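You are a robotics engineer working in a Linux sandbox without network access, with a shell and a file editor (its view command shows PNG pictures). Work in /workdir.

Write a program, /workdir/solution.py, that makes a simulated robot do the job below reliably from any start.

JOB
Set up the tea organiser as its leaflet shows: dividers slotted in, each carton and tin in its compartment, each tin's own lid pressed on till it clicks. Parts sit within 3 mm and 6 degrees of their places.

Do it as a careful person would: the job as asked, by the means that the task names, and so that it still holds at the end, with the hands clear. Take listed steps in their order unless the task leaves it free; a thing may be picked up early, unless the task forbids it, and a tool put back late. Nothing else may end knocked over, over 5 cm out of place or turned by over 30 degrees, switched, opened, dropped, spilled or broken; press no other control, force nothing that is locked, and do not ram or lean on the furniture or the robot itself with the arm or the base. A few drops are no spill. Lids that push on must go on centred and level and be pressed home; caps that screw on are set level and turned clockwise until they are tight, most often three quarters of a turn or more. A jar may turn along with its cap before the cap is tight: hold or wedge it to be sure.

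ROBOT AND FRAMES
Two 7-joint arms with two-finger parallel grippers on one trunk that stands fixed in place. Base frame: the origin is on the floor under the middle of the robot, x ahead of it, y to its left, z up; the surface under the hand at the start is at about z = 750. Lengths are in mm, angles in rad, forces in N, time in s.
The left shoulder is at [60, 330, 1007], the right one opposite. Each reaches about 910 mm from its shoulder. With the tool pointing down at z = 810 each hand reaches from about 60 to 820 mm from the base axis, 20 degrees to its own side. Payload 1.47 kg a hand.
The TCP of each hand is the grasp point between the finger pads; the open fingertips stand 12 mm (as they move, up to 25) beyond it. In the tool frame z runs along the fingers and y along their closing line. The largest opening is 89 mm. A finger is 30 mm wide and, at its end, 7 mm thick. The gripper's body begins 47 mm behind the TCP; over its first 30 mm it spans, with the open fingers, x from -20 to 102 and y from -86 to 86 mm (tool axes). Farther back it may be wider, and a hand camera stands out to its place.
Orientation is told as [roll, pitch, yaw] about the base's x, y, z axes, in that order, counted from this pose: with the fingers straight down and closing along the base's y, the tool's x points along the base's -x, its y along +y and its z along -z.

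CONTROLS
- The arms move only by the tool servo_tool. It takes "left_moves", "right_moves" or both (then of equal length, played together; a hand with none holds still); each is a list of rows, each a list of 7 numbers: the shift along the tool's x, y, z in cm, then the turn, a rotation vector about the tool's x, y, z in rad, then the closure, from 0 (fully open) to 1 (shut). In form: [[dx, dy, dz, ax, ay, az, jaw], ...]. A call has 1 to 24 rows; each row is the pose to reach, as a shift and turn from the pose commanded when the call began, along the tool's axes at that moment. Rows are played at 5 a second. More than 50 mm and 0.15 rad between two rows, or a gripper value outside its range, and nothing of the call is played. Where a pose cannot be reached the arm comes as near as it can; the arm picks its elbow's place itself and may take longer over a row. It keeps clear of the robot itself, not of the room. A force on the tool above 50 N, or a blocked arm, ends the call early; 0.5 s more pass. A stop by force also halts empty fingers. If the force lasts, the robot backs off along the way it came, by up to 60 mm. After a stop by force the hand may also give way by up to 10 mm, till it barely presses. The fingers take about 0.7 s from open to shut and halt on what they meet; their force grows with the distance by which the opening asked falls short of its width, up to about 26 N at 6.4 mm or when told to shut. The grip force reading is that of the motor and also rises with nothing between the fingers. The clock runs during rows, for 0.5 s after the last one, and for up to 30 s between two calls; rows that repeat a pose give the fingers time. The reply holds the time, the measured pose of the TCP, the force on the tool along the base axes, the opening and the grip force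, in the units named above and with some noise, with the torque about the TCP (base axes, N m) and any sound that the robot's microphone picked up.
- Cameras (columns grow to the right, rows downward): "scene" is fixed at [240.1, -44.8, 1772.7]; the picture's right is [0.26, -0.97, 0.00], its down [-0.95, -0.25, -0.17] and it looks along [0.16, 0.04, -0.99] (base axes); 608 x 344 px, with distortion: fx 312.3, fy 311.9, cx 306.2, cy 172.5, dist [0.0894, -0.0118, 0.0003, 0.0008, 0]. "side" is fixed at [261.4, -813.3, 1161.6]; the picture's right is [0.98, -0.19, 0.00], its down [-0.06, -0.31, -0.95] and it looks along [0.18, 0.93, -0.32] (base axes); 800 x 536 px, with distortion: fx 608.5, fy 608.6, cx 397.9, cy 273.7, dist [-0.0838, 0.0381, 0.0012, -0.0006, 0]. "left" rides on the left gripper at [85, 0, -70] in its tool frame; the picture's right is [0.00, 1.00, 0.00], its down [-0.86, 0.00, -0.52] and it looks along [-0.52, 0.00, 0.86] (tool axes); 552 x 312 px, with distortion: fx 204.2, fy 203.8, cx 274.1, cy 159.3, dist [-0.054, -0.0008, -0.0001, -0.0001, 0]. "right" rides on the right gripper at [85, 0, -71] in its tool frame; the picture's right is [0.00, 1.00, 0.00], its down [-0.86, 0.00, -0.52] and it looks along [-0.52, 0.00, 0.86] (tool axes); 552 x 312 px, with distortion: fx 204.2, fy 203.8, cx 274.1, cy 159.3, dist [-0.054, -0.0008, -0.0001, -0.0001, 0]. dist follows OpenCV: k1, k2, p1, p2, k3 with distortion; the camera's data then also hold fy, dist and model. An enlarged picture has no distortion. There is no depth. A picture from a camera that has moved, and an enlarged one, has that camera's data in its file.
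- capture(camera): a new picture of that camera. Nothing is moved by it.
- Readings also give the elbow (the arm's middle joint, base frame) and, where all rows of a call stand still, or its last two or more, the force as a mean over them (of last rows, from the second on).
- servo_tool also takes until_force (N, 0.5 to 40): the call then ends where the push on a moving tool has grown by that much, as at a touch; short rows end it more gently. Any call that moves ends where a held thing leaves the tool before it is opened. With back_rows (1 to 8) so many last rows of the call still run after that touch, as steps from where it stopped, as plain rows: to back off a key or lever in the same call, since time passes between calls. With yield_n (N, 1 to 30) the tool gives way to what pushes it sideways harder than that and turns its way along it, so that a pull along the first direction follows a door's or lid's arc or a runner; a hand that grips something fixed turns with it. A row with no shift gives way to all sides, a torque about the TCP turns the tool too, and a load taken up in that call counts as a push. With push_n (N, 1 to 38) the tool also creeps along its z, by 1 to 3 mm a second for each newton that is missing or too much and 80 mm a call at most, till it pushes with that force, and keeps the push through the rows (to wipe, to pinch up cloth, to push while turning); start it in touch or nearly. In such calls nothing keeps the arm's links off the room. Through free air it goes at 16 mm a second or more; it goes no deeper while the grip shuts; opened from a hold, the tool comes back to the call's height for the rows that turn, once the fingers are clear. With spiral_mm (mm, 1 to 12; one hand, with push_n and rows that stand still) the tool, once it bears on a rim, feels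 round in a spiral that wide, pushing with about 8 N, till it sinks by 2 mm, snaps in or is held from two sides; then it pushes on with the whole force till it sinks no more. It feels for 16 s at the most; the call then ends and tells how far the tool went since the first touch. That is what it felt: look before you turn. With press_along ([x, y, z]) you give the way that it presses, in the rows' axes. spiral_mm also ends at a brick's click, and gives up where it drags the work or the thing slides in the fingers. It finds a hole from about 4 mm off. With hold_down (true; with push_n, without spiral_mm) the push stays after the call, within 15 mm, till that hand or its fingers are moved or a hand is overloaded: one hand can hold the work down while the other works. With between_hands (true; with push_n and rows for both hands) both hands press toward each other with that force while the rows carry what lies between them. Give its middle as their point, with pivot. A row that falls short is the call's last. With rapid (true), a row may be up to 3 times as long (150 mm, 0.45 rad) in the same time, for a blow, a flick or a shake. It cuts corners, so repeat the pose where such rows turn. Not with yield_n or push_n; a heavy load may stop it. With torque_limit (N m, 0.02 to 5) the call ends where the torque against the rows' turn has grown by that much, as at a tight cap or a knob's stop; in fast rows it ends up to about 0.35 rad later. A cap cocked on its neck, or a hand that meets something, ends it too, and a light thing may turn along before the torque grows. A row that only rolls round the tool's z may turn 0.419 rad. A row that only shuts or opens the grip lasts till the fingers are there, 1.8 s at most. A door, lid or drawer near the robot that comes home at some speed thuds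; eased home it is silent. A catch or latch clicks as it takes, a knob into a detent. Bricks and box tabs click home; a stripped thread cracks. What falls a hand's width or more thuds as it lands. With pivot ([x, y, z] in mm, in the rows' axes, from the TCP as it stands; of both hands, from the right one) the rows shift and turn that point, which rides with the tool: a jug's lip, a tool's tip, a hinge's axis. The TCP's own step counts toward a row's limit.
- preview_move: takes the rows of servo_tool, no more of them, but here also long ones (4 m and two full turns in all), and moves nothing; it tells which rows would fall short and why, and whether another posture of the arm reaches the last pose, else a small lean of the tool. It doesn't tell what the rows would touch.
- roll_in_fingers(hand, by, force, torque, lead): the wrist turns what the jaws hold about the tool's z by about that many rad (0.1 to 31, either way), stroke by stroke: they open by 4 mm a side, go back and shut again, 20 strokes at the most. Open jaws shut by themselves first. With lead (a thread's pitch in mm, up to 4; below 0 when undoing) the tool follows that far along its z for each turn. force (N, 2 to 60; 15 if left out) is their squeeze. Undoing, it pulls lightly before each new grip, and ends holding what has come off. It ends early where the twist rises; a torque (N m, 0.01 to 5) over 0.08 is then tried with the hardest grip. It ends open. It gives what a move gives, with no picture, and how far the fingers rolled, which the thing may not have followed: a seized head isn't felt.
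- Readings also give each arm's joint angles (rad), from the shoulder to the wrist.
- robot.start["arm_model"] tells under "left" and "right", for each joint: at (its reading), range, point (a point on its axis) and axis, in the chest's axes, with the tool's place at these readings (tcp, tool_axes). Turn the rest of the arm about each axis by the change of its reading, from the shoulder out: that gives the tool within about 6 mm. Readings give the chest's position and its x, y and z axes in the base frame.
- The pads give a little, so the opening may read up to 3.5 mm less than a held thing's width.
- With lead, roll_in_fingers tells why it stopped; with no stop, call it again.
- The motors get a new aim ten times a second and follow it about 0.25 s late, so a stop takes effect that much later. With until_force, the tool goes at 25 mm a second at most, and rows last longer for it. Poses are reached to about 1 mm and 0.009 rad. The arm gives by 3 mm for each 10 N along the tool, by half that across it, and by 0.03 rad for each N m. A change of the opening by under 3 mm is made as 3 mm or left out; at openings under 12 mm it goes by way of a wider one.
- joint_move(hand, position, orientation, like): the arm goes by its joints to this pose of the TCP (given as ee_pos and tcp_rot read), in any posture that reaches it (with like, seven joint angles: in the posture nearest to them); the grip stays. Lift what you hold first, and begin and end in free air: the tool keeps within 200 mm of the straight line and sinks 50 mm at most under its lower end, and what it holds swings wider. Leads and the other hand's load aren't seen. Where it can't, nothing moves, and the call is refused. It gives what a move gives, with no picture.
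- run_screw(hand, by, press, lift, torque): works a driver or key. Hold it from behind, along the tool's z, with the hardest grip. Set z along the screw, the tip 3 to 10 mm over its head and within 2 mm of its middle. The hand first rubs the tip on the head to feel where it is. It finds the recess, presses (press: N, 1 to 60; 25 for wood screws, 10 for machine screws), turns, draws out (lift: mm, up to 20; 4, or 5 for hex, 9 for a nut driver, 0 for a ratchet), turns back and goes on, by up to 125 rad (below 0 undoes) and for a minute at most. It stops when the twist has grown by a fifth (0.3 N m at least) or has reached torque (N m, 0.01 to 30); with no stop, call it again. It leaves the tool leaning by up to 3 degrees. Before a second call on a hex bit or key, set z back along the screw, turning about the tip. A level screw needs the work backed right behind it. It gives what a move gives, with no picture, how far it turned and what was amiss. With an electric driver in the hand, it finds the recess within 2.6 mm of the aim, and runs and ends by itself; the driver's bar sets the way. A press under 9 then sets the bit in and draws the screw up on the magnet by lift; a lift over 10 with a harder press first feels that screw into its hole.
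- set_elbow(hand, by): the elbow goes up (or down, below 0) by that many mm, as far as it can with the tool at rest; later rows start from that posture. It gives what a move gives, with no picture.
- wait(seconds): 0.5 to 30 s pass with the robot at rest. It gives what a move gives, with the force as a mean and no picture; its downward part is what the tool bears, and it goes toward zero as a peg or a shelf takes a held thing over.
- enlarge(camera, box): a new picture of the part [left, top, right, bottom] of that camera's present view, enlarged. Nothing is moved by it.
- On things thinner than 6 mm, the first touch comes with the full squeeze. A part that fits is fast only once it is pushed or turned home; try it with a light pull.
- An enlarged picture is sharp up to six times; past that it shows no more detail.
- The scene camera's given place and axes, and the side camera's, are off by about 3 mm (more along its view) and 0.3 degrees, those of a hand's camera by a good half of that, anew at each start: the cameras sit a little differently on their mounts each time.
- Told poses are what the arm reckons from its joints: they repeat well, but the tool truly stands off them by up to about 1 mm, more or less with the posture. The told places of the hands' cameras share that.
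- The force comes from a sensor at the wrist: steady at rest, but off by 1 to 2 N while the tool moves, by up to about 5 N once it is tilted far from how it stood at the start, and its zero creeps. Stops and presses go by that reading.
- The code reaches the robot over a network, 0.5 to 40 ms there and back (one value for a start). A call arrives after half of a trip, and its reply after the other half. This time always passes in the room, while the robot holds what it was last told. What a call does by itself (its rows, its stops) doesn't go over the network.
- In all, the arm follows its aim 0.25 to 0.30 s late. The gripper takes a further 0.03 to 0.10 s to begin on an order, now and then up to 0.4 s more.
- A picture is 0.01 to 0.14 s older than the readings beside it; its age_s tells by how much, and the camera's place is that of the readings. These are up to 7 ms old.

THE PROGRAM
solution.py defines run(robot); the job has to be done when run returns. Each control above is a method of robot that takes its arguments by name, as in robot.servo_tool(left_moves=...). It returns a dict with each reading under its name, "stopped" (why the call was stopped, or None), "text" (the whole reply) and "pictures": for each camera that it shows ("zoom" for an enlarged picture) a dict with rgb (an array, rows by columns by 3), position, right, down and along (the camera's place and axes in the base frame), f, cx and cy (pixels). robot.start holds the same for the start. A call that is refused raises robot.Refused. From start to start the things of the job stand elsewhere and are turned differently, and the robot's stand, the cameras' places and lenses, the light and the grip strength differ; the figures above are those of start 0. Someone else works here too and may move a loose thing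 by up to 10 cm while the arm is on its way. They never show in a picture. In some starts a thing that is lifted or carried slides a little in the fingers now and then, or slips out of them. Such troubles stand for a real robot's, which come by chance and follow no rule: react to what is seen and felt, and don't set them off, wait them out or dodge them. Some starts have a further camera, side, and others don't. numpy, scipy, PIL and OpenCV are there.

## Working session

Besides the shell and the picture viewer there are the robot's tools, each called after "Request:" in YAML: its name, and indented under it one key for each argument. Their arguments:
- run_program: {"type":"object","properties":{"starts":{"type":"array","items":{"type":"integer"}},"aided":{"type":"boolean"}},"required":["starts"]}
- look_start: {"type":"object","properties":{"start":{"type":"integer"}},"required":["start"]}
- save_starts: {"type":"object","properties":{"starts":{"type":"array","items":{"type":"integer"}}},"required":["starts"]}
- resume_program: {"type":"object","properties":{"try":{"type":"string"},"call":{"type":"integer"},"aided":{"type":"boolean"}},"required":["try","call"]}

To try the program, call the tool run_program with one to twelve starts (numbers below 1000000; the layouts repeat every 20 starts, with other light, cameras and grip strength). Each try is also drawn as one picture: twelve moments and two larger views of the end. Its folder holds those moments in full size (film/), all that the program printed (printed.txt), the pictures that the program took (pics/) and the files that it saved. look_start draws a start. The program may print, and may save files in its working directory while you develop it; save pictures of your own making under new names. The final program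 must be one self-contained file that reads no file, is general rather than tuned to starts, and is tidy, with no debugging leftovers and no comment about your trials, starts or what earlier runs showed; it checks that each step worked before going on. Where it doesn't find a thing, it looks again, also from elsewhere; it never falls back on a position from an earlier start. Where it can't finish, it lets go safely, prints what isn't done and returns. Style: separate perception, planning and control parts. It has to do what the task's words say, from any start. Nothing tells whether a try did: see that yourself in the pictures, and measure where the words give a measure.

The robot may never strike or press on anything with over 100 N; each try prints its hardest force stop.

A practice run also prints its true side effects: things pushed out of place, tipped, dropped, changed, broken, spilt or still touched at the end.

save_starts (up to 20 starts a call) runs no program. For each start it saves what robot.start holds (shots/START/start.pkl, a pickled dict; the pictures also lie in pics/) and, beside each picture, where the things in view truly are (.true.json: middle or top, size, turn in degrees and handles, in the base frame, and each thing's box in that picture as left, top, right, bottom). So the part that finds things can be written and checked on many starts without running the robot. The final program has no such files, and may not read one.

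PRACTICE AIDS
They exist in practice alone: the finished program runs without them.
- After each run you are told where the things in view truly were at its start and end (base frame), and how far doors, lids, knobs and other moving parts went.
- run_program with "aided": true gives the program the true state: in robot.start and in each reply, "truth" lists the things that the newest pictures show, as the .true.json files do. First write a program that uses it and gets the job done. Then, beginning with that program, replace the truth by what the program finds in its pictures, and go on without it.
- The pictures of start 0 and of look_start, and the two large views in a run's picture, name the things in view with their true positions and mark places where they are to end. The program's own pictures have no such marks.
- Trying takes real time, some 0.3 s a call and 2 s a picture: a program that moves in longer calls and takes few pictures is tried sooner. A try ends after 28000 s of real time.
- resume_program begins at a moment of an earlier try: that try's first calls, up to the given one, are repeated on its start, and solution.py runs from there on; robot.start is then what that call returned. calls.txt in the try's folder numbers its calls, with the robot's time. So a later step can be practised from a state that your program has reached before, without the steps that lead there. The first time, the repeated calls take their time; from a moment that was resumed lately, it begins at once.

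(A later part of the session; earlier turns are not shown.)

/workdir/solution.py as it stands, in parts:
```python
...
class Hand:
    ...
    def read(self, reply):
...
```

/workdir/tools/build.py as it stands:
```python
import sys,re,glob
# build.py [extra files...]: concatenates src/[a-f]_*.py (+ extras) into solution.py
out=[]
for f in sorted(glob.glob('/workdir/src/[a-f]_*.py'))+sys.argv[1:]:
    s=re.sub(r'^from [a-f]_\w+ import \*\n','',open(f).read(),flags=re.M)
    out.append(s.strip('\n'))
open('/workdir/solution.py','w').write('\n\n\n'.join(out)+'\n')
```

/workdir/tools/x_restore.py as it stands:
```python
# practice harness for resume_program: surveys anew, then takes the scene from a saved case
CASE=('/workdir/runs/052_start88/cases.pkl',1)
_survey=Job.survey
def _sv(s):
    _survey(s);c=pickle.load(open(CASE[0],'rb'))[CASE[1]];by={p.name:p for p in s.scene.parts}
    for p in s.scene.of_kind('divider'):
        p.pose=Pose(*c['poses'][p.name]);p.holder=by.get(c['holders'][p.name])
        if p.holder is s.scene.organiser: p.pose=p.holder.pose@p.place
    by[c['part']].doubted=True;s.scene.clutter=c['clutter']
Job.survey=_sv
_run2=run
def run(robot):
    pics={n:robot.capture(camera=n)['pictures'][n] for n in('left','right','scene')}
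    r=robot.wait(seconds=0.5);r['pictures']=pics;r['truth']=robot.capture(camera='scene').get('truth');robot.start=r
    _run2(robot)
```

```bash
cd /workdir; cat tools/x_debug.py tools/x_short.py tools/x_drop.py; sed -i "s#^CASE=.*#CASE=('/workdir/runs/052_start88/cases.pkl',1)#" tools/x_restore.py; python3 tools/build.py tools/x_debug.py tools/x_restore.py tools/x_short.py; python3 -c "import ast;ast.parse(open('solution.py').read())"
```

```text
import pickle, traceback, sys, time as _time
np.set_printoptions(precision=2,suppress=True,linewidth=200)
LOG=[];TRACE=[];CTX={'n':0}
def tr(*a): TRACE.append('%d t%.0f '%(CTX['n'],CTX.get('clock',0))+' '.join(str(x) for x in a))
def ps(p): return None if p is None else '(%.1f %.1f %.1f|%.1f t%.1f)'%(*p.p,np.degrees(p.yaw),np.degrees(np.arccos(np.clip(p.R[2,2],-1,1))))
def fmt(x):
    if isinstance(x,Pose): return ps(x)
    if isinstance(x,Part): return x.name+str(ps(x.pose))
    if isinstance(x,Fit): return 'fit%s s%.2f n%d'%(ps(x.pose),x.support,x.count)
    if isinstance(x,Plan): return 'plan %s w%.0f gap %.1f grip%s dir%s'%('RL'[x.arm.side>0],x.width,x.gap,ps(x.grip),x.grip.R[:,2])
    if isinstance(x,Hand): return x.name
    if isinstance(x,(float,np.floating)): return '%.2f'%x
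    if isinstance(x,tuple): return ' '.join(fmt(y) for y in x)
    if isinstance(x,(bool,np.bool_,str,int,type(None),np.ndarray)): return str(x)
    return ''
def spy(owner,name):
    f=owner[name] if isinstance(owner,dict) else getattr(owner,name)
    def g(*a,**k):
        try: r=f(*a,**k)
        except Setback as e: tr(name,*[fmt(x) for x in a if isinstance(x,(Part,Hand))],'SETBACK',e);raise
        tr(name,*[fmt(x) for x in a if isinstance(x,(Part,Hand))],'->',fmt(r));return r
    if isinstance(owner,dict): owner[name]=g
    else: setattr(owner,name,staticmethod(g) if isinstance(vars(owner)[name],staticmethod) else g)
class Proxy:
    def __init__(s,r): s.r=r;s.start=r.start;s.Refused=r.Refused
    def __getattr__(s,n):
        def g(**k):
            fake=n=='servo_tool' and CTX.get('drop') and CTX['drop'](k)
            try: r=getattr(s.r,n)(**k)
            except s.Refused as e: tr('SETBACK refused',n,k.get('position'),str(e)[:200]);raise
            if fake: r['stopped']='(harness) the held thing left the tool'
            CTX['n']+=1;CTX['clock']=r.get('clock',0);CTX['truth']=r.get('truth',CTX.get('truth'))
            if n=='wait': tr('   wait',*[r[h+k] for h in('left','right') for k in('_contact_force','_moment')])
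            if n in('servo_tool','joint_move'):
                h=k.get('hand') or ('left' if 'left_moves' in k else 'right');t=r['text'];i=t.lower().find('heard')
                tr('  ',n[0],h[0],len(k.get(h+'_moves',[])),{a:b for a,b in k.items() if a[-5:]!='moves' and n[0]=='s'} or '',r[h+'_ee_pos'],r[h+'_tcp_rot'],'w',r[h+'_grip_width'],'F',r[h+'_contact_force'],r[h+'_moment'],'q',np.round(r[h+'_joint angles'],1)[[0,1,2,6]],'OUT' if 'out of reach' in t else '',(r['stopped'] or '')[:110],t[i:i+90].split('\n')[0] if i>=0 else '')
                CTX.setdefault('texts',{})[CTX['n']]=t
            return r
        return g
_View=View.__init__
def _vi(s,*a,**k):
    _View(s,*a,**k);s.call=CTX['n'];s.hand=None;s.tag='';LOG.append(s)
    if len(LOG)>12: LOG[-12]._cache={}
    if len(LOG)>45: LOG[-45].rgb=LOG[-45].rgb.astype(np.uint8);LOG[-45]._cache={}
View.__init__=_vi
_look=Hand.look
def _lk(s,*a,**k):
    v=_look(s,*a,**k);v.hand=s.name;v.tool=s.pose;v.tag=sys._getframe(1).f_code.co_name;v.truth=CTX.get('truth');v.load=s.load and (s.load.p,s.load.R);return v
Hand.look=_lk
def dump():
    out=[]
    for v in LOG:
        d=dict(v.__dict__);d.update(rgb=v.rgb.astype(np.uint8),told=(v.told.p,v.told.R),camera=(v.camera.p,v.camera.R),_cache={},blockers=[(b.normals,b.offsets) for b in v.blockers])
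        if 'tool' in d:d['tool']=(v.tool.p,v.tool.R)
        out.append(d)
    pickle.dump((out,CTX.get('truth0')),open('log.pkl','wb'));pickle.dump(CTX.get('texts'),open('texts.pkl','wb'));pickle.dump(CTX.get('cases'),open('cases.pkl','wb'))
    open('trace.txt','w').write('\n'.join(TRACE)+'\n')
for n in ('sight','find','find_front'): spy(Scene,n)
spy(Hand,'lift_free')
for n in [k for k in vars(Job) if k[0]!='_' and k not in('hand_for','hand_of','other','hand_near','loaded_hand','overview','seat_pose','sighted_seat_pose','next_move','measure_load','finish','work')]: spy(Job,n)
for n in ('locate_held','calibrate','read_label','plan_move','plan_rescue','plan_set_down','plan_handover'): spy(globals(),n)
_steer=Hand.steer
def _st(hand,misfit,*a):
    def m():
        e=misfit();tr('   misfit',e*[1,1,1,1e3,1e3,1e3]);return e
    return _steer(hand,m,*a)
Hand.steer=_st
_nm=Job.next_move
def nm(s,part):
    try: return _nm(s,part)
    except Setback as e: tr('MOVE FAILED',part.name,e);raise
Job.next_move=nm
_rf=Scene.refind
def rf(s,part,views,area,**k):
    pk=lambda p:p and (p.p,p.R)
    case=dict(calls=[v.call for v in views],part=part.name,area=area,poses={q.name:pk(q.pose) for q in s.parts},holders={q.name:q.holder and q.holder.name for q in s.parts},table=(s.table.normals,s.table.offsets),clutter=s.clutter,truth=CTX.get('truth'))
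    t0=_time.process_time();r=_rf(s,part,views,area,**k);c=part.pose@part.shape.middle;t=truth_of(part,c)
    tr('REFIND',fmt(part),r,'in',part.holder and part.holder.name,'%.0fs'%(_time.process_time()-t0),*(['err',(c-t['centre']).round(1),'true',t['centre'],t.get('yaw'),t.get('tilt')] if t else []))
    case['found']=pk(part.pose) if r else None;CTX.setdefault('cases',[]).append(case);return r
Scene.refind=rf
def truth_of(part,near):
    words=part.name.split();ts=[t for t in CTX.get('truth') or [] if (part.kind=='divider' and ' '.join(words[-2:]) in t['name']) or (part.kind!='divider' and words[0] in t['name'] and t['name'].endswith(words[-1]))]
    return min(ts,key=lambda t:np.linalg.norm(t['centre']-near)) if ts else None
_ml=Job.measure_load
def ml(hand):
    part=hand.part;before=hand.load;r=_ml(hand);c=hand.pose@hand.load@part.shape.middle;t=truth_of(part,c)
    tr('   LOAD',part.name,'change',(before.twist_to(hand.load)*[1,1,1,57,57,57]).round(1),*(['err',(c-t['centre']).round(1),'tilt',t['tilt'],round(np.degrees((hand.pose@hand.load).tilt),1)] if t else []));return r
Job.measure_load=staticmethod(ml)
def grade(T):
    o=[t for t in T if t['name']=='tea organiser'][0];O=Pose.level(*o['centre'][:2],0,np.radians(o['yaw'])).inverse();out=[];worst=[0,0]
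    want={'long divider':(0,0,774,0,180),'short divider':(32.5,0,774,90,180),'sugar carton':(-65,32.5,800,0,90),'stirrer carton':(0,32.5,812,0,90),'sweetener carton':(65,32.5,790,0,90)}
    for c,x in(('red',-65),('green',0),('blue',65)): want[c+' tea tin']=(x,-32.5,789,0,360);want[c+' tin lid']=(x,-32.5,819,0,1e-6)
    for t in T:
        if t['name'] in want:
            *p,yaw,per=want[t['name']];q=O@t['centre']
            if t['name'][:5]=='short': q[0]=abs(q[0])
            d=np.linalg.norm(q-p);a=max(abs(wrap(t['yaw']-o['yaw']-yaw,per)),t['tilt']);worst=np.maximum(worst,(d,a));out.append(t['name'])
            if d>2.2 or a>3.5 or abs(q-p)[2]>1.1: print('OFF',t['name'],(q-p).round(1),a)
    print('GRADE n',len(out),'worst %.1f mm %.0f deg'%tuple(worst))
_ck=Job.check
def ck(s,hand,part):
    _ck(s,hand,part);T=CTX.get('truth') or [];o=[t for t in T if t['name']=='tea organiser'];t=truth_of(part,part.pose.p)
    if o and t:
        O=Pose.level(*o[0]['centre'][:2],0,np.radians(o[0]['yaw'])).inverse();m=(s.scene.organiser.pose.inverse()@part.pose).p[:2]
        pl=(s.scene.organiser.pose.inverse()@part.home.pose@part.place).p[:2]
        tr('CHECK',part.name,part.kind,'seen',(m-pl).round(1),'true',((O@t['centre'])[:2]-pl).round(1),'doubt',part.doubted)
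Job.check=ck
_run=run
def run(robot):
    CTX['truth0']=robot.start.get('truth');t=_time.time()
    try:
        _run(Proxy(robot))
        if CTX['truth0']: grade(robot.capture(camera='scene')['truth'])
    except Exception: print(traceback.format_exc()[-400:])
    finally: dump();print(*[x[:130].replace('MOVE FAILED ','') for x in TRACE if 'FAILED' in x][:5],sep='\n');print('calls',CTX['n'],'setbacks',sum('FAILED' in x for x in TRACE),'real %.0f'%(_time.time()-t))
# practice harness: only the first two steps of the leaflet
_si=Scene.__init__
def _si2(s): _si(s);s.steps=s.steps[:2]
Scene.__init__=_si2
_grade=grade
def grade(T): _grade([t for t in T if 'divider' in t['name'] or t['name']=='tea organiser'])
# practice harness: opens the fingers during the first carry of a part
DROP_KINDS={'divider':0.8,'carton':0,'tin':0,'lid':0};DROPPED=set()
_carry=Hand.carry
def _cr(s,goal,scene):
    rng=CTX.setdefault('rng',np.random.default_rng(int(abs(s.robot.start['left_ee_pos'][0])*1000+abs(s.robot.start['pictures']['scene']['position'][0])*77)))
    part=s.part
    if part.name not in DROPPED:
        DROPPED.add(part.name)
        if rng.random()<DROP_KINDS[part.kind]:
            at=int(rng.integers(5,20))
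            def drop(k):
                key=s.name+'_moves';rows=k[key];i=min(at,len(rows)-3)
                c=float(np.clip(1-(s.width+14)/89,0,1))
                k[key]=rows[:i]+[r[:6]+[c] for r in rows[i:i+3]]
                CTX['drop']=None;tr('DROP',part.name,'row',i);return True
            CTX['drop']=drop
    return _carry(s,goal,scene)
Hand.carry=_cr
```

Request:
resume_program:
  try: "052_start88"
  call: 91
  aided: true

```text
start 88: the program ran to its end; ended at 655 s after 197 calls; force stops 0; side effects: none; picture: runs/053_start88/film.png
truly, at the start (base frame, mm): tea organiser middle [448.0, 51.0, 771.0], turned -89.0 degrees; long divider middle [329.0, 63.0, 772.0], turned -87.0 degrees; short divider middle [259.0, 60.0, 772.0], turned -87.0 degrees; short divider middle [294.0, 61.0, 772.0], turned -87.0 degrees; red tea tin middle [666.0, -169.0, 783.0], turned -76.0 degrees; green tea tin middle [325.0, -89.0, 783.0], turned -174.0 degrees; blue tea tin middle [455.0, -115.0, 783.0], turned -17.0 degrees; sugar carton middle [439.0, 215.0, 794.0], turned -91.0 degrees; stirrer carton middle [330.0, 232.0, 806.0], turned -144.0 degrees; sweetener carton middle [241.0, 268.0, 784.0], turned -3.0 degrees; red tin lid middle [576.0, 215.0, 755.0], turned -13.0 degrees; green tin lid middle [573.0, -122.0, 755.0], turned 61.0 degrees; blue tin lid middle [594.0, 10.0, 755.0], turned 171.0 degrees; medium paper cup middle [453.0, 365.0, 789.0], turned -70.0 degrees; large paper cup middle [293.0, 390.0, 796.0], turned -43.0 degrees; pizza square middle [545.0, -306.0, 769.0], turned -86.0 degrees
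truly, at the end (base frame, mm): tea organiser middle [448.0, 51.0, 771.0], turned -89.0 degrees; long divider middle [358.0, 67.0, 752.0], turned -89.0 degrees; short divider middle [237.0, 59.0, 772.0], turned -90.0 degrees; short divider middle [272.0, 60.0, 772.0], turned -90.0 degrees; red tea tin middle [666.0, -169.0, 783.0], turned -76.0 degrees; green tea tin middle [325.0, -89.0, 783.0], turned -174.0 degrees; blue tea tin middle [455.0, -115.0, 783.0], turned -17.0 degrees; sugar carton middle [439.0, 215.0, 794.0], turned -91.0 degrees; stirrer carton middle [330.0, 232.0, 806.0], turned -144.0 degrees; sweetener carton middle [241.0, 268.0, 784.0], turned -3.0 degrees; red tin lid middle [576.0, 215.0, 755.0], turned -13.0 degrees; green tin lid middle [573.0, -122.0, 755.0], turned 61.0 degrees; blue tin lid middle [594.0, 10.0, 755.0], turned 171.0 degrees; large paper cup middle [293.0, 390.0, 796.0], turned -43.0 degrees; medium paper cup middle [413.0, 460.0, 789.0], turned -43.0 degrees; small paper cup middle [288.0, 510.0, 780.0], turned -43.0 degrees
truly, parts that move: pizza box right front ear turns from 90 (shut) to 0 (open) degrees: -0 at the start, -0 to -0 on the way, -0 at the end
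Stopped (long divider: the fingers cannot get at it). Not done: long divider, left short divider, right short divider.
OFF long divider [-17.6 -89.7 -22. ] 90
OFF short divider [ -20.8 -210.8   -2. ] 89.0
OFF short divider [ -20.4 -175.8   -2. ] 89.0
GRADE n 3 worst 211.9 mm 90 deg
81 t0 long divider the fingers cannot get at it
148 t0 long divider the fingers cannot get at it
155 t0 long divider the fingers cannot get at it
162 t0 long divider the fingers cannot get at it
169 t0 long divider the fingers cannot get at it
calls 191 setbacks 8 real 345
```

```bash
cd /workdir; grep -v '^[0-9]* t[0-9]*    ' runs/053_start88/trace.txt | cut -c1-210 | sed -n 1,200p | tail -n +20 | head -90; sed -n 286,322p src/d_planning.py
```

```text
44 t0 hunt blue tin(455.3 -114.6 750.0|-0.0 t0.0) -> None
44 t0 find sweetener carton(240.8 268.3 750.0|-4.2 t0.0) -> True
44 t0 hunt sweetener carton(240.8 268.3 750.0|-4.2 t0.0) -> None
44 t0 find stirrer carton(329.6 232.5 750.0|37.1 t0.0) -> True
44 t0 hunt stirrer carton(329.6 232.5 750.0|37.1 t0.0) -> None
44 t0 find sugar carton(438.2 214.3 750.0|-0.1 t0.0) -> True
44 t0 hunt sugar carton(438.2 214.3 750.0|-0.1 t0.0) -> None
53 t0 look_around left -> 
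53 t0 sight sugar carton(438.9 214.8 750.0|-0.4 t0.0) -> True
53 t0 confirm sugar carton(438.9 214.8 750.0|-0.4 t0.0) -> None
53 t0 find_front -> True
53 t0 survey -> None
60 t0 look_around left -> 
60 t0 sight organiser(447.7 51.1 750.0|-89.4 t0.0) -> True
60 t0 REFIND long divider(371.8 67.1 752.6|-86.8 t69.5) True in None 9s err [-1.  -0.7 -1.1] true [356.0, 67.0, 760.0] -87.0 62
60 t0 sight stand(292.3 61.2 750.0|92.8 t0.0) -> True
60 t0 look_for long divider(371.8 67.1 752.6|-86.8 t69.5) -> None
60 t0 plan_rescue long divider(371.8 67.1 752.6|-86.8 t69.5) -> None
60 t0 slide long divider(371.8 67.1 752.6|-86.8 t69.5) -> False
74 t0 look_around right -> 
74 t0 sight stand(256.8 59.6 750.0|90.0 t0.0) -> True
74 t0 REFIND stand(256.8 59.6 750.0|90.0 t0.0) True in None 1s err [-16.2   0.6   0.5] true [273.0, 59.0, 757.0] -90.0 0
74 t0 look_for stand(256.8 59.6 750.0|90.0 t0.0) -> None
74 t0 slide stand(256.8 59.6 750.0|90.0 t0.0) -> True
74 t0 open_up long divider(371.8 67.1 752.6|-86.8 t69.5) -> None
74 t0 rescue long divider(371.8 67.1 752.6|-86.8 t69.5) -> None
81 t0 look_around right -> 
81 t0 sight organiser(448.2 51.4 750.0|-89.4 t0.0) -> True
81 t0 REFIND long divider(376.9 67.9 752.5|97.2 t90.0) True in None 10s err [0.9 0.5 0.5] true [358.0, 67.0, 752.0] -89.0 90
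81 t0 sight stand(263.7 59.3 750.0|90.0 t0.0) -> True
81 t0 look_for long divider(376.9 67.9 752.5|97.2 t90.0) -> None
81 t0 plan_rescue long divider(376.9 67.9 752.5|97.2 t90.0) -> None
81 t0 slide long divider(376.9 67.9 752.5|97.2 t90.0) -> False
81 t0 slide stand(263.7 59.3 750.0|90.0 t0.0) -> False
81 t0 open_up long divider(376.9 67.9 752.5|97.2 t90.0) SETBACK the fingers cannot get at it
81 t0 rescue long divider(376.9 67.9 752.5|97.2 t90.0) SETBACK the fingers cannot get at it
81 t0 MOVE FAILED long divider the fingers cannot get at it
88 t0 look_around right -> 
88 t0 sight organiser(448.3 51.2 750.0|-89.5 t0.0) -> True
88 t0 REFIND long divider(376.8 67.5 752.5|43.3 t90.0) True in None 8s err [0.8 0.2 0.5] true [358.0, 67.0, 752.0] -89.0 90
88 t0 sight stand(273.7 59.3 750.0|89.9 t0.0) -> True
88 t0 look_for long divider(376.8 67.5 752.5|43.3 t90.0) -> None
88 t0 plan_rescue long divider(376.8 67.5 752.5|43.3 t90.0) -> None
88 t0 slide long divider(376.8 67.5 752.5|43.3 t90.0) -> False
101 t0 look_around right -> 
101 t0 sight stand(273.2 59.5 750.0|90.0 t0.0) -> True
101 t0 REFIND stand(273.2 59.5 750.0|90.0 t0.0) True in None 0s err [0.2 0.5 0.5] true [273.0, 59.0, 757.0] -90.0 0
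101 t0 look_for stand(273.2 59.5 750.0|90.0 t0.0) -> None
101 t0 slide stand(273.2 59.5 750.0|90.0 t0.0) -> True
101 t0 open_up long divider(376.8 67.5 752.5|43.3 t90.0) -> None
101 t0 rescue long divider(376.8 67.5 752.5|43.3 t90.0) -> None
108 t0 look_around right -> 
108 t0 sight organiser(448.0 51.4 750.0|-89.5 t0.0) -> True
108 t0 REFIND long divider(376.7 68.0 752.5|-104.1 t90.0) True in None 10s err [0.7 0.7 0.5] true [358.0, 67.0, 752.0] -89.0 90
108 t0 sight stand(273.1 59.6 750.0|89.9 t0.0) -> True
108 t0 look_for long divider(376.7 68.0 752.5|-104.1 t90.0) -> None
108 t0 plan_rescue long divider(376.7 68.0 752.5|-104.1 t90.0) -> None
108 t0 slide long divider(376.7 68.0 752.5|-104.1 t90.0) -> False
121 t0 look_around right -> 
121 t0 sight stand(273.5 59.1 750.0|89.9 t0.0) -> True
121 t0 REFIND stand(273.5 59.1 750.0|89.9 t0.0) True in None 0s err [0.5 0.1 0.5] true [273.0, 59.0, 757.0] -90.0 0
121 t0 look_for stand(273.5 59.1 750.0|89.9 t0.0) -> None
121 t0 slide stand(273.5 59.1 750.0|89.9 t0.0) -> True
121 t0 open_up long divider(376.7 68.0 752.5|-104.1 t90.0) -> None
121 t0 rescue long divider(376.7 68.0 752.5|-104.1 t90.0) -> None
128 t0 look_around right -> 
128 t0 sight organiser(448.2 51.4 750.0|-89.5 t0.0) -> True
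128 t0 REFIND long divider(377.3 68.2 752.5|-42.0 t90.0) True in None 12s err [1.3 0.8 0.5] true [358.0, 67.0, 752.0] -89.0 90
128 t0 sight stand(273.5 59.6 750.0|89.9 t0.0) -> True
128 t0 look_for long divider(377.3 68.2 752.5|-42.0 t90.0) -> None
128 t0 plan_rescue long divider(377.3 68.2 752.5|-42.0 t90.0) -> None
128 t0 slide long divider(377.3 68.2 752.5|-42.0 t90.0) -> False
141 t0 look_around right -> 
141 t0 sight stand(274.0 59.5 750.0|90.0 t0.0) -> True
141 t0 REFIND stand(274.0 59.5 750.0|90.0 t0.0) True in None 1s err [1.  0.5 0.5] true [273.0, 59.0, 757.0] -90.0 0
141 t0 look_for stand(274.0 59.5 750.0|90.0 t0.0) -> None
141 t0 slide stand(274.0 59.5 750.0|90.0 t0.0) -> True
141 t0 open_up long divider(377.3 68.2 752.5|-42.0 t90.0) -> None
141 t0 rescue long divider(377.3 68.2 752.5|-42.0 t90.0) -> None
148 t0 look_around right -> 
148 t0 sight organiser(448.1 51.1 750.0|-89.4 t0.0) -> True
148 t0 REFIND long divider(376.3 67.7 752.5|86.0 t90.0) True in None 13s err [0.3 0.3 0.5] true [358.0, 67.0, 752.0] -89.0 90
148 t0 sight stand(273.3 59.2 750.0|89.9 t0.0) -> True
148 t0 look_for long divider(376.3 67.7 752.5|86.0 t90.0) -> None
148 t0 plan_rescue long divider(376.3 67.7 752.5|86.0 t90.0) -> None
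148 t0 slide long divider(376.3 67.7 752.5|86.0 t90.0) -> False
148 t0 slide stand(273.3 59.2 750.0|89.9 t0.0) -> False
148 t0 open_up long divider(376.3 67.7 752.5|86.0 t90.0) SETBACK the fingers cannot get at it
148 t0 rescue long divider(376.3 67.7 752.5|86.0 t90.0) SETBACK the fingers cannot get at it
148 t0 MOVE FAILED long divider the fingers cannot get at it

def plan_drag(scene, part, shift, arms):
    """The arm and the pose in which its shut fingers can bear on a part and shift it so, or None."""
    pile = [part, *scene.riders(part)]
    points = np.vstack([each.pose @ each.shape.skin(2.0)[0] for each in pile])
    middle, obstacles = part.pose @ part.shape.middle, scene.obstacles(*pile)
    for offset in sorted(grid(*[np.arange(-14, 15, 7.0)] * 2).reshape(-1, 2), key=np.linalg.norm):
        options = []
        for yaw in np.arange(24) * np.pi / 12:
            tips = tool_pose(*(middle[:2] + offset), TABLE, yaw)
            under = points[(abs(tips.inverse() @ points)[:, :2] < (16, 7)).all(axis=1)]
            start = tips.at_height(under[:, 2].max(initial=TABLE) + fingertip(0))
            path = [start.shifted(share * shift) for share in (0, 0.5, 1)]
            if len(under) and (arm := easiest_arm(arms, *path)) and clearance(start, 0, points) > -0.5:
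                options.append((min(clearance(pose, 0, obstacles) for pose in path), arm, start))
        room, *plan = max(options, key=lambda option: option[0], default=[0.0])
        if room > 1.0:
            return plan
    return None


def plan_handover(shape, giver, taker):
    """How the taker (an arm) gets a grip from above on what the giver's plan holds: the taker's plan,
    and the poses in which the part could be offered.  The tools lean toward each other."""
    bulk = giver.grip @ np.vstack([hand_points(giver.width), hand_points(giver.width + 2 * APPROACH_GAP)])
    options = []
    for firmness, grip, width in any_grips(shape, -UP, 0.1):
        if stands_up(grip, width):
            plan = Plan(taker, grip, width, 2 * APPROACH_GAP)
            cameras_together = grip.R[:, 0] @ giver.grip.R[:, 0]
            room = min(clearance(grip, plan.opening, bulk), 8.0)
            options.append((firmness + room + 0.3 * cameras_together, plan))
    plan = max(options, key=lambda option: option[0])[1]
    giving, taking = giver.grip.R[:, 2], plan.grip.R[:, 2]
    in_part = axes_from(taking - giving, taking + giving + 0.01 * giver.grip.R[:, 0])
    opposed = giving @ taking < -0.8
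    poses = []
```

View /workdir/runs/053_start88/film.png

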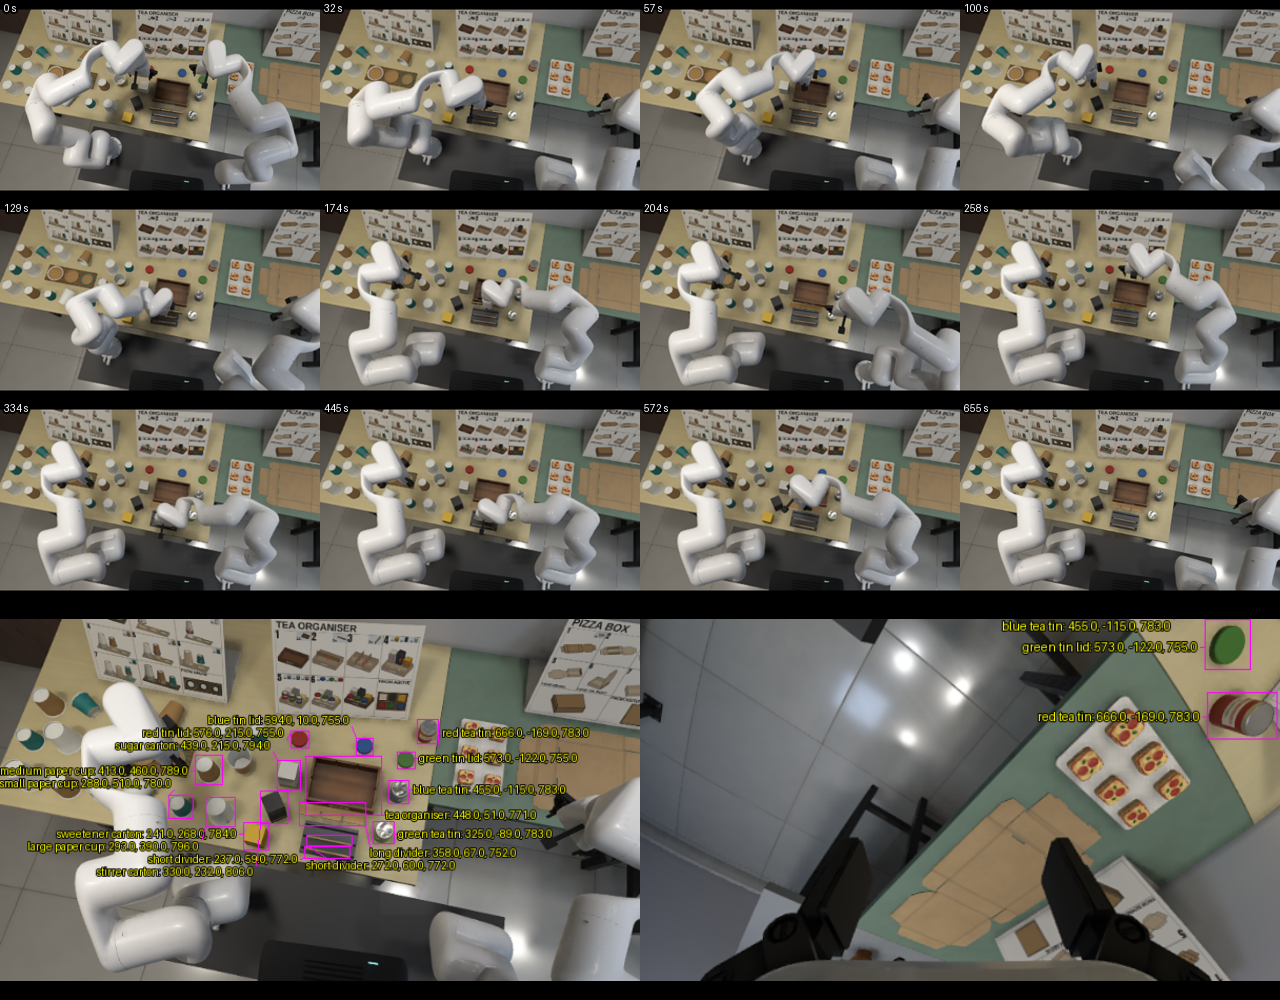

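```bash
cd /workdir; awk '$1>=60 && $1<=68 || $1>=88 && $1<=95' runs/053_start88/trace.txt | cut -c1-260; cat tools/t_drag2.py; grep -n "STAND\|stand" src/b_models.py src/c_perception.py | head -40; grep -n "def hand_boxes" -A22 src/b_models.py
```

```text
60 t0 look_around left -> 
60 t0 sight organiser(447.7 51.1 750.0|-89.4 t0.0) -> True
60 t0 REFIND long divider(371.8 67.1 752.6|-86.8 t69.5) True in None 9s err [-1.  -0.7 -1.1] true [356.0, 67.0, 760.0] -87.0 62
60 t0 sight stand(292.3 61.2 750.0|92.8 t0.0) -> True
60 t0 look_for long divider(371.8 67.1 752.6|-86.8 t69.5) -> None
60 t0 plan_rescue long divider(371.8 67.1 752.6|-86.8 t69.5) -> None
60 t0 slide long divider(371.8 67.1 752.6|-86.8 t69.5) -> False
61 t316    j l 0  [339.9, 470.0, 1059.9] [0.002, 0.004, -0.578] w 88.8 F [0.1, -0.1, -0.1] [0.03, 0.03, 0.0] q [-0.4 -0.6 -0.   2.1]   
62 t322    j r 0  [292.5, 61.3, 948.8] [-0.005, 0.002, 0.0] w 88.8 F [0.0, 0.3, -0.2] [-0.05, 0.02, 0.02] q [-0.6  0.3  1.7 -1.9]   
63 t324    s r 2  [292.4, 60.9, 948.7] [0.0, 0.003, 0.002] w 0.0 F [0.2, -0.1, 0.1] [0.0, 0.04, 0.01] q [-0.6  0.3  1.7 -1.9]   
64 t329    s r 4 {'until_force': 4.0} [291.9, 60.8, 822.4] [0.0, 0.003, 0.002] w 0.0 F [-0.1, 0.2, -0.1] [-0.04, -0.01, 0.0] q [-0.1  0.4  1.1 -1.7]   
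65 t331    s r 9 {'until_force': 3.0} [292.3, 61.0, 814.6] [0.0, 0.003, 0.002] w 0.0 F [0.1, 0.2, 0.2] [-0.01, 0.02, 0.01] q [-0.1  0.4  1.1 -1.7]  stopped in row 7 (right hand): the force on the tool changed by as much as was asked; the commanded pose now l 
66 t334    s r 9  [252.1, 59.3, 810.7] [0.0, 0.002, 0.002] w 0.0 F [0.9, 0.3, 0.2] [-0.01, 0.02, 0.01] q [-0.1  0.4  1.2 -1.6]   
67 t335    s r 5  [252.3, 59.1, 948.6] [0.002, 0.002, 0.002] w 0.0 F [0.3, 0.3, -0.3] [-0.04, 0.05, 0.0] q [-0.7  0.3  1.9 -1.8]   
68 t337    s r 2  [252.3, 59.1, 948.6] [0.0, 0.002, 0.002] w 88.8 F [0.2, 0.3, -0.3] [-0.05, 0.04, 0.01] q [-0.7  0.3  1.9 -1.8]   
88 t0 look_around right -> 
88 t0 sight organiser(448.3 51.2 750.0|-89.5 t0.0) -> True
88 t0 REFIND long divider(376.8 67.5 752.5|43.3 t90.0) True in None 8s err [0.8 0.2 0.5] true [358.0, 67.0, 752.0] -89.0 90
88 t0 sight stand(273.7 59.3 750.0|89.9 t0.0) -> True
88 t0 look_for long divider(376.8 67.5 752.5|43.3 t90.0) -> None
88 t0 plan_rescue long divider(376.8 67.5 752.5|43.3 t90.0) -> None
88 t0 slide long divider(376.8 67.5 752.5|43.3 t90.0) -> False
89 t390    j r 0  [273.8, 59.3, 948.7] [0.002, 0.004, -0.002] w 88.8 F [0.1, 0.1, 0.1] [-0.01, 0.02, 0.0] q [-0.7  0.3  1.8 -1.8]   
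90 t392    s r 2  [273.6, 59.3, 948.6] [0.0, 0.004, -0.002] w 0.0 F [0.1, 0.2, -0.1] [-0.04, 0.02, 0.0] q [-0.7  0.3  1.8 -1.8]   
91 t398    s r 4 {'until_force': 4.0} [273.7, 58.9, 822.6] [0.0, 0.004, 0.0] w 0.0 F [0.4, 0.4, -0.1] [-0.07, 0.06, 0.01] q [-0.1  0.4  1.2 -1.7]   
92 t400    s r 9 {'until_force': 3.0} [273.5, 58.7, 814.6] [0.0, 0.004, -0.002] w 0.0 F [0.1, 0.6, 0.0] [-0.1, 0.02, 0.0] q [-0.1  0.4  1.1 -1.7]  stopped in row 7 (right hand): the force on the tool changed by as much as was asked; the commanded pose now l 
93 t401    s r 3  [270.5, 58.7, 814.4] [0.0, -0.002, -0.003] w 0.0 F [0.6, -4.4, 11.1] [-0.16, -0.03, -0.04] q [-0.   0.4  1.1 -1.7]   
94 t402    s r 5  [268.2, 59.2, 948.8] [0.001, 0.002, -0.002] w 0.0 F [0.2, 0.4, -0.1] [-0.07, 0.03, 0.01] q [-0.7  0.3  1.9 -1.8]   
95 t404    s r 2  [268.2, 59.2, 948.8] [0.001, 0.004, -0.002] w 88.8 F [0.2, 0.5, -0.1] [-0.07, 0.03, 0.01] q [-0.7  0.3  1.9 -1.8]   
import sys,pickle,time,glob;sys.path.insert(0,'/workdir/src')
from d_planning import *
from multiprocessing import Pool
np.set_printoptions(precision=1,suppress=True)
def build(c):
    S=Scene()
    for p in S.parts: p.pose=c['poses'][p.name] and Pose(*c['poses'][p.name])
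    by={p.name:p for p in S.parts}
    for p in S.parts: p.holder=by.get(c['holders'][p.name])
    S.table=Solid(*c['table']);S.clutter=c['clutter'];return S,by[c['part']]
arms=[Arm(-1),Arm(1)]
def trial(a):
    c,seed=a;S,p=build(c);rng=np.random.default_rng(seed);p.holder=None
    for _ in range(3000):
        if p.kind=='lid': R=turn([np.pi*rng.integers(2),0,0])
        else: R=turn([np.pi/2,0,0])
        R=turn(UP*(S.organiser.pose.yaw+rng.integers(4)*np.pi/2+rng.normal()*0.25))@R
        m=S.organiser.pose.p+np.r_[rng.uniform(-170,170,2),0]
        pose=Pose(m-R@p.shape.middle,R);pose=pose.shifted(UP*(TABLE-(pose@p.shape.points)[:,2].min()))
        pts=pose@p.shape.points;g=min(s.distance(pts).min() for s in S.solids(p))
        if 0.3<g<12 and (Relief(S.clutter,5.).at(pts)<=TABLE).all(): break
    p.pose=pose;t=time.time()
    if plan_rescue(S,p,arms,[]): return p.kind,'grip',time.time()-t,0
    t=time.time();sh=way_out(S,p,arms);r=sh is not None and plan_drag(S,p,sh,arms);dt=time.time()-t
    if not r: pickle.dump((c,p.pose.p,p.pose.R),open('/tmp/none_%d.pkl'%seed,'wb'))
    if not r: 0 and print(p.name,sh,(S.organiser.pose.inverse()@p.pose).p,np.degrees(np.arctan2(*(S.organiser.pose.inverse()@p.pose).R[1::-1,0])),'stand',(S.organiser.pose.inverse()@S.stand.pose).p,p.pose.p);return p.kind,'none',dt,0
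    p.pose=p.pose.shifted(sh)
    return p.kind,'drag' if plan_rescue(S,p,arms,[]) else 'drag-nogrip',dt,np.linalg.norm(sh)
if __name__=='__main__':
    for r,k in(('046_start86',0),('052_start88',-1),('052_start89',-1)):
        c=pickle.load(open(f'/workdir/runs/{r}/cases.pkl','rb'))[k];S,p=build(c);p.pose=Pose(*c['found']);p.holder=None;t=time.time()
        for q,sh in((p,way_out(S,p,arms)),(S.stand,way_aside(S,p,42))):
            r=sh is not None and plan_drag(S,q,sh,arms);print(q.name,q.pose.p,sh,r and (r[0].side,r[1].p,round(np.degrees(r[1].yaw))),round(time.time()-t,1))
src/b_models.py:9:STAND_FLOOR, STAND_PITCH = 4.0, 35.0
src/b_models.py:57:        """Points all over the part's hull, and their normals scaled by the area that each stands for."""
src/b_models.py:109:def stand_shape():
src/b_models.py:110:    shape = block_shape('stand', 160.0, 96.0, 15.0)
src/b_models.py:111:    stops = [-48.0, *(k * STAND_PITCH + side * 3.3 for k in (-1, 0, 1) for side in (-1, 1)), 48.0]
src/b_models.py:112:    shape.solids = [Solid.box((-80, -48, 0), (80, 48, STAND_FLOOR)),
src/b_models.py:233:    """How far the fingertips stand beyond the TCP: the fingers swing on 55 mm links."""
src/c_perception.py:7:STANDING = np.array([30, 30, 1.0, 0.002, 0.002, 0.5])     # how far a fit may stray from its guess
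src/c_perception.py:213:def refine(shape, guess, views, solids=(), freedom=STANDING, reaches=(2.5, 1.5, 1.0, 0.6, 0.6)):
src/c_perception.py:246:def locate(shape, guess, views, solids=(), reach=8.0, swing=0.05, freedom=STANDING):
src/c_perception.py:247:    """Finds a part that stands within reach (mm) and swing (rad) of the guess."""
src/c_perception.py:340:    fit = locate(part.shape, part.pose, [view], reach=12.0, freedom=STANDING * (1, 1, 0.01, 1, 1, 1))
src/c_perception.py:423:    """The best fit of a part that stands on the table within the area, or None."""
src/c_perception.py:501:        and leaves no room where other things stand."""
src/c_perception.py:666:    """How clearly a name plate stands out on the organiser's front wall; 0 if none sees that wall."""
src/c_perception.py:699:    """What is known of the table: the kit's parts, and the tops of whatever else stands about."""
src/c_perception.py:703:        self.stand = Part('stand', stand_shape(), 'black')
src/c_perception.py:705:        self.parts = [self.organiser, self.stand, *(part for step in self.steps for part in step)]
src/c_perception.py:750:        """Searches the area for a part that stands on the table."""
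src/c_perception.py:779:        """Brings up to date those of the parts that stand on the table in the area."""
src/c_perception.py:786:        """Tells which of the stand's three slots holds the long divider."""
src/c_perception.py:788:        slots = [self.stand.pose @ Pose((0, k * STAND_PITCH, STAND_FLOOR)) for k in (-1, 0, 1)]
src/c_perception.py:793:            divider.pose, divider.holder = slot, self.stand
237:def hand_boxes(opening, camera=True, fingers=True):
238-    """The hand's bulk as boxes (low and high corner) in the tool frame."""
239-    pad, tip = opening / 2, fingertip(opening)
240-    boxes = [((-21, -52, -83), (28, 52, -47)), ((-56, -52, -200), (38, 52, -82))]
241-    if camera:
242-        boxes += [((73, -16, -100), (111, 16, -65)), ((38, -8, -135), (75, 8, -85))]
243-    finger = [((-15.7, pad, tip - 40), (15.7, pad + 7, tip)),
244-              ((-8, pad, tip - 40), (8, pad + 13.5, tip - 9.5)),
245-              ((-14, pad - 4, -50), (14, pad + 17.5, tip - 39))]
246-    finger += [((-8, 0, -82), (8, pad + 25.5 + 8 * k, tip - 44 - 7.5 * k)) for k in range(4)]
247-    for (x0, y0, z0), (x1, y1, z1) in finger * fingers:
248-        boxes += [((x0, y0, z0), (x1, y1, z1)), ((x0, -y1, z0), (x1, -y0, z1))]
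249-    return np.array(boxes, float)
250-
251-
252-def hand_points(opening):
253-    """Points all through the hand, in the tool frame."""
254-    blocks = [grid(*(np.linspace(low, high, int((high - low) / 9) + 2) for low, high in box.T))
255-              for box in hand_boxes(opening)]
256-    return np.vstack([block.reshape(-1, 3) for block in blocks])
```

```bash
cd /workdir; sed -n 695,829p src/c_perception.py; sed -n 105,122p src/b_models.py; sed -n 420,445p src/c_perception.py
```

```text
# ---- The scene ---------------------------------------------------------------------------

class Scene:
    """What is known of the table: the kit's parts, and the tops of whatever else stands about."""

    def __init__(self):
        self.organiser = Part('organiser', organiser_shape(), 'walnut')
        self.stand = Part('stand', stand_shape(), 'black')
        self.steps = leaflet_steps(self.organiser)
        self.parts = [self.organiser, self.stand, *(part for step in self.steps for part in step)]
        self.table = None         # the space over the table top, as a solid
        self.clutter = np.zeros((0, 3))

    def of_kind(self, *kinds):
        return [part for kind in kinds for part in self.parts if part.kind == kind]

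    def known(self, *without):
        return [part for part in self.parts if part.pose and part not in without]

    def riders(self, part):
        return [other for other in self.parts if other.holder is part]

    def solids(self, *without):
        return [solid for part in self.known(*without) for solid in part.solids(-0.25)]

    def obstacles(self, *without):
        return np.vstack([self.clutter, *(part.pose @ part.shape.points for part in self.known(*without))])

    def move(self, part, pose):
        """Gives the part a new pose, and so all that rests in it."""
        for rider in self.riders(part):
            self.move(rider, pose @ (part.pose.inverse() @ rider.pose))
        part.pose = pose

    @staticmethod
    def close(lid):
        """Once a lid has clicked, it is but a piece of its tin."""
        lid.home.shape = closed_tin_shape()
        lid.pose, lid.holder, lid.doubted = None, None, False

    def sight(self, part, views):
        """Looks for an upright part close to where it should be.  Returns whether it is there.
        Shade and glare may hide a colour; on the bare table a whole outline is proof enough."""
        solids = self.solids(part)
        fit = locate(part.shape, part.pose, views, solids, 8.0, 16 / part.shape.size[0])
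        coloured = part.kind not in ('lid', 'carton') or colour_share(part, fit.pose, views, solids) > 0.2
        outlined = part.holder is None and fit.support > 0.9
        if fit.support < 0.55 or fit.count < 20 or not (coloured or outlined):
            return False
        if part.kind != 'divider' or part.holder is not part.home:      # else its grooves tell its place
            self.move(part, fit.pose.levelled(part.pose.p[2]))
        return True

    def find(self, part, views, area=WORK_AREA):
        """Searches the area for a part that stands on the table."""
        fit = search(part, views, area, self.solids(part, *self.riders(part)), self.table)
        if fit is None or fit.support < 0.5:
            return False
        yaw = fit.pose.yaw
        if part.pose and part.shape.symmetry:
            yaw = part.pose.yaw + wrap(yaw - part.pose.yaw, part.shape.symmetry)
        self.move(part, Pose.level(*fit.pose.p[:2], TABLE, yaw))
        return True

    def refind(self, part, views, area, least_support=0.52):
        """Finds a part that may have been moved, alone or with its holder, or that may have fallen."""
        if part.home is None:
            return self.sight(part, views) or self.find(part, views, area)
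        base = part.holder and (part.holder.holder or part.holder)
        if base and self.refind(base, views, area) and self.sight(part, views):
            return True
        self.sight(self.organiser, views)
        seat = part.home.pose @ part.place
        fit = search_any_way(part, views, area, self, [part.pose, seat])
        if fit is None or fit.support < least_support:
            return False
        part.pose, part.holder, part.label_read = fit.pose, None, False
        if part.at_home(2.5 if part.kind in ('divider', 'lid') else 7.0, 0.2):
            part.pose = seat if part.kind == 'divider' else fit.pose.levelled(seat.p[2])
            part.holder = part.home
        return True

    def recheck(self, parts, views, area):
        """Brings up to date those of the parts that stand on the table in the area."""
        for part in parts:
            inside = ((area[0] < part.pose.p[:2]) & (part.pose.p[:2] < area[1])).all()
            if inside and part.holder is None and part.upright and not self.sight(part, views):
                self.find(part, views, area)

    def find_dividers(self, views):
        """Tells which of the stand's three slots holds the long divider."""
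        long, *short = self.of_kind('divider')
        slots = [self.stand.pose @ Pose((0, k * STAND_PITCH, STAND_FLOOR)) for k in (-1, 0, 1)]
        slots.sort(key=lambda slot: np.linalg.norm(slot.p - self.organiser.pose.p))
        supports = [refine(long.shape, slot, views, self.solids(long, *short)).support for slot in slots]
        slots.insert(0, slots.pop(int(np.argmax(supports))))
        for divider, slot in zip([long, *short], slots):
            divider.pose, divider.holder = slot, self.stand

    def find_front(self, views):
        """Turns the organiser's frame so that its front is the wall with the name plate."""
        poses = [self.organiser.pose @ Pose.level(0, 0, 0, yaw) for yaw in (0, np.pi)]
        contrasts = [plate_contrast(pose, views, self.solids()) for pose in poses]
        self.organiser.pose = poses[int(np.argmax(contrasts))]
        return max(contrasts) > max(0.12, 2 * min(contrasts))

    def find_table(self, views):
        """Outlines the table top, as far as it lies in the work area."""
        xs, ys = (np.arange(low - 60, high + 60, 5.0) for low, high in WORK_AREA.T)
        masks = [view.mask('table') for view in views]
        share = plan_view(views, masks, [0 * mask for mask in masks], xs, ys, TABLE)
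        patches, _ = ndimage.label(ndimage.binary_opening(share > 0.65, iterations=2))
        sizes = np.bincount(patches.ravel())
        sides = ConvexHull(grid(xs, ys)[(patches > 0) & (sizes[patches] > 0.05 * sizes[1:].max())]).equations
        self.table = Solid(sides * (1, 1, 0), -sides[:, 2])

    def map_clutter(self, views):
        """Marks the space over the table through which hardly any view shows the table."""
        cell, layer = 5.0, 13.0
        voxels = grid(*(np.arange(low, high + 60, cell) for low, high in WORK_AREA.T),
                      TABLE + np.arange(0, 105, layer))
        bare, count = np.zeros((2, *voxels.shape[:3]))
        for view in views:
            pixels = view.project(voxels)
            known = view.silhouette([solid for part in self.known() for solid in part.solids(4.0)])
            telling = view.clear(pixels) & (view.sample(known, pixels) < 0.5)
            bare += telling * view.sample(np.maximum(view.mask('table'), view.mask('mat')), pixels)
            count += telling
        filled = bare < 0.3 * count
        inland = self.table.distance(voxels[:, :, 0]) < -15
        feet = ndimage.binary_opening(filled[:, :, 1] & inland, iterations=2)
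        filled &= ndimage.binary_dilation(feet, iterations=2)[..., None]
        filled = with_leaflet(np.maximum.accumulate(filled[..., ::-1], axis=2)[..., ::-1], voxels, feet)
        self.clutter = voxels[filled & ~ndimage.binary_erosion(filled)] + UP * layer / 2
    edges = box_edges(length / 2, width / 2, height, 4.0)
    return Shape(kind, (length, width, height), [solid], edges, np.pi / (2 if length == width else 1))


def stand_shape():
    shape = block_shape('stand', 160.0, 96.0, 15.0)
    stops = [-48.0, *(k * STAND_PITCH + side * 3.3 for k in (-1, 0, 1) for side in (-1, 1)), 48.0]
    shape.solids = [Solid.box((-80, -48, 0), (80, 48, STAND_FLOOR)),
                    *(Solid.box((-80, a, 0), (80, b, 15)) for a, b in zip(stops[::2], stops[1::2]))]
    return shape


def carton_shape(height):
    """The lettering near a carton's top tells its top from its bottom."""
    shape = block_shape('carton', 52.0, 52.0, height)
    letters = grid(np.arange(-20, 19, 1.5), [-26], np.array([0.81, 0.83, 0.85]) * height)
    shape.marks = marks_around(letters, letters + (1.8, 0, 0), (0, -1, 0), 4)
    return shape


def search(part, views, area, solids, table):
    """The best fit of a part that stands on the table within the area, or None."""
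    best, best_merit = None, 0.2
    guesses = proposals(part, views, area, solids, table, 8)
    for score, guess in guesses:
        weight = (score / guesses[0][0]) ** 0.3
        if best_merit > min(0.8, 0.95 * weight):
            break
        fit = locate(part.shape, guess, views, solids, reach=14.0, swing=24 / part.shape.size[0])
        merit = weight * fit.support * min(1.0, colour_share(part, fit.pose, views, solids) / 0.3)
        if merit > best_merit:
            best, best_merit = fit, merit
    return best


def with_leaflet(filled, voxels, feet):
    """The filled voxels, with a wedge in place of the leaflet's board.  It has the largest of the feet."""
    patches, _ = ndimage.label(ndimage.binary_dilation(feet, iterations=2))
    board = feet & (patches == np.bincount(patches.ravel(), feet.ravel()).argmax())
    front_x, front_y = voxels[board.argmax(axis=0), np.arange(board.shape[1]), 0][board.any(axis=0), :2].T
    if len(front_y) < 50:
        return filled
    slant, offset = siegelslopes(front_x, front_y)
    edge = front_y[abs(front_x - offset - slant * front_y) < 8]
```

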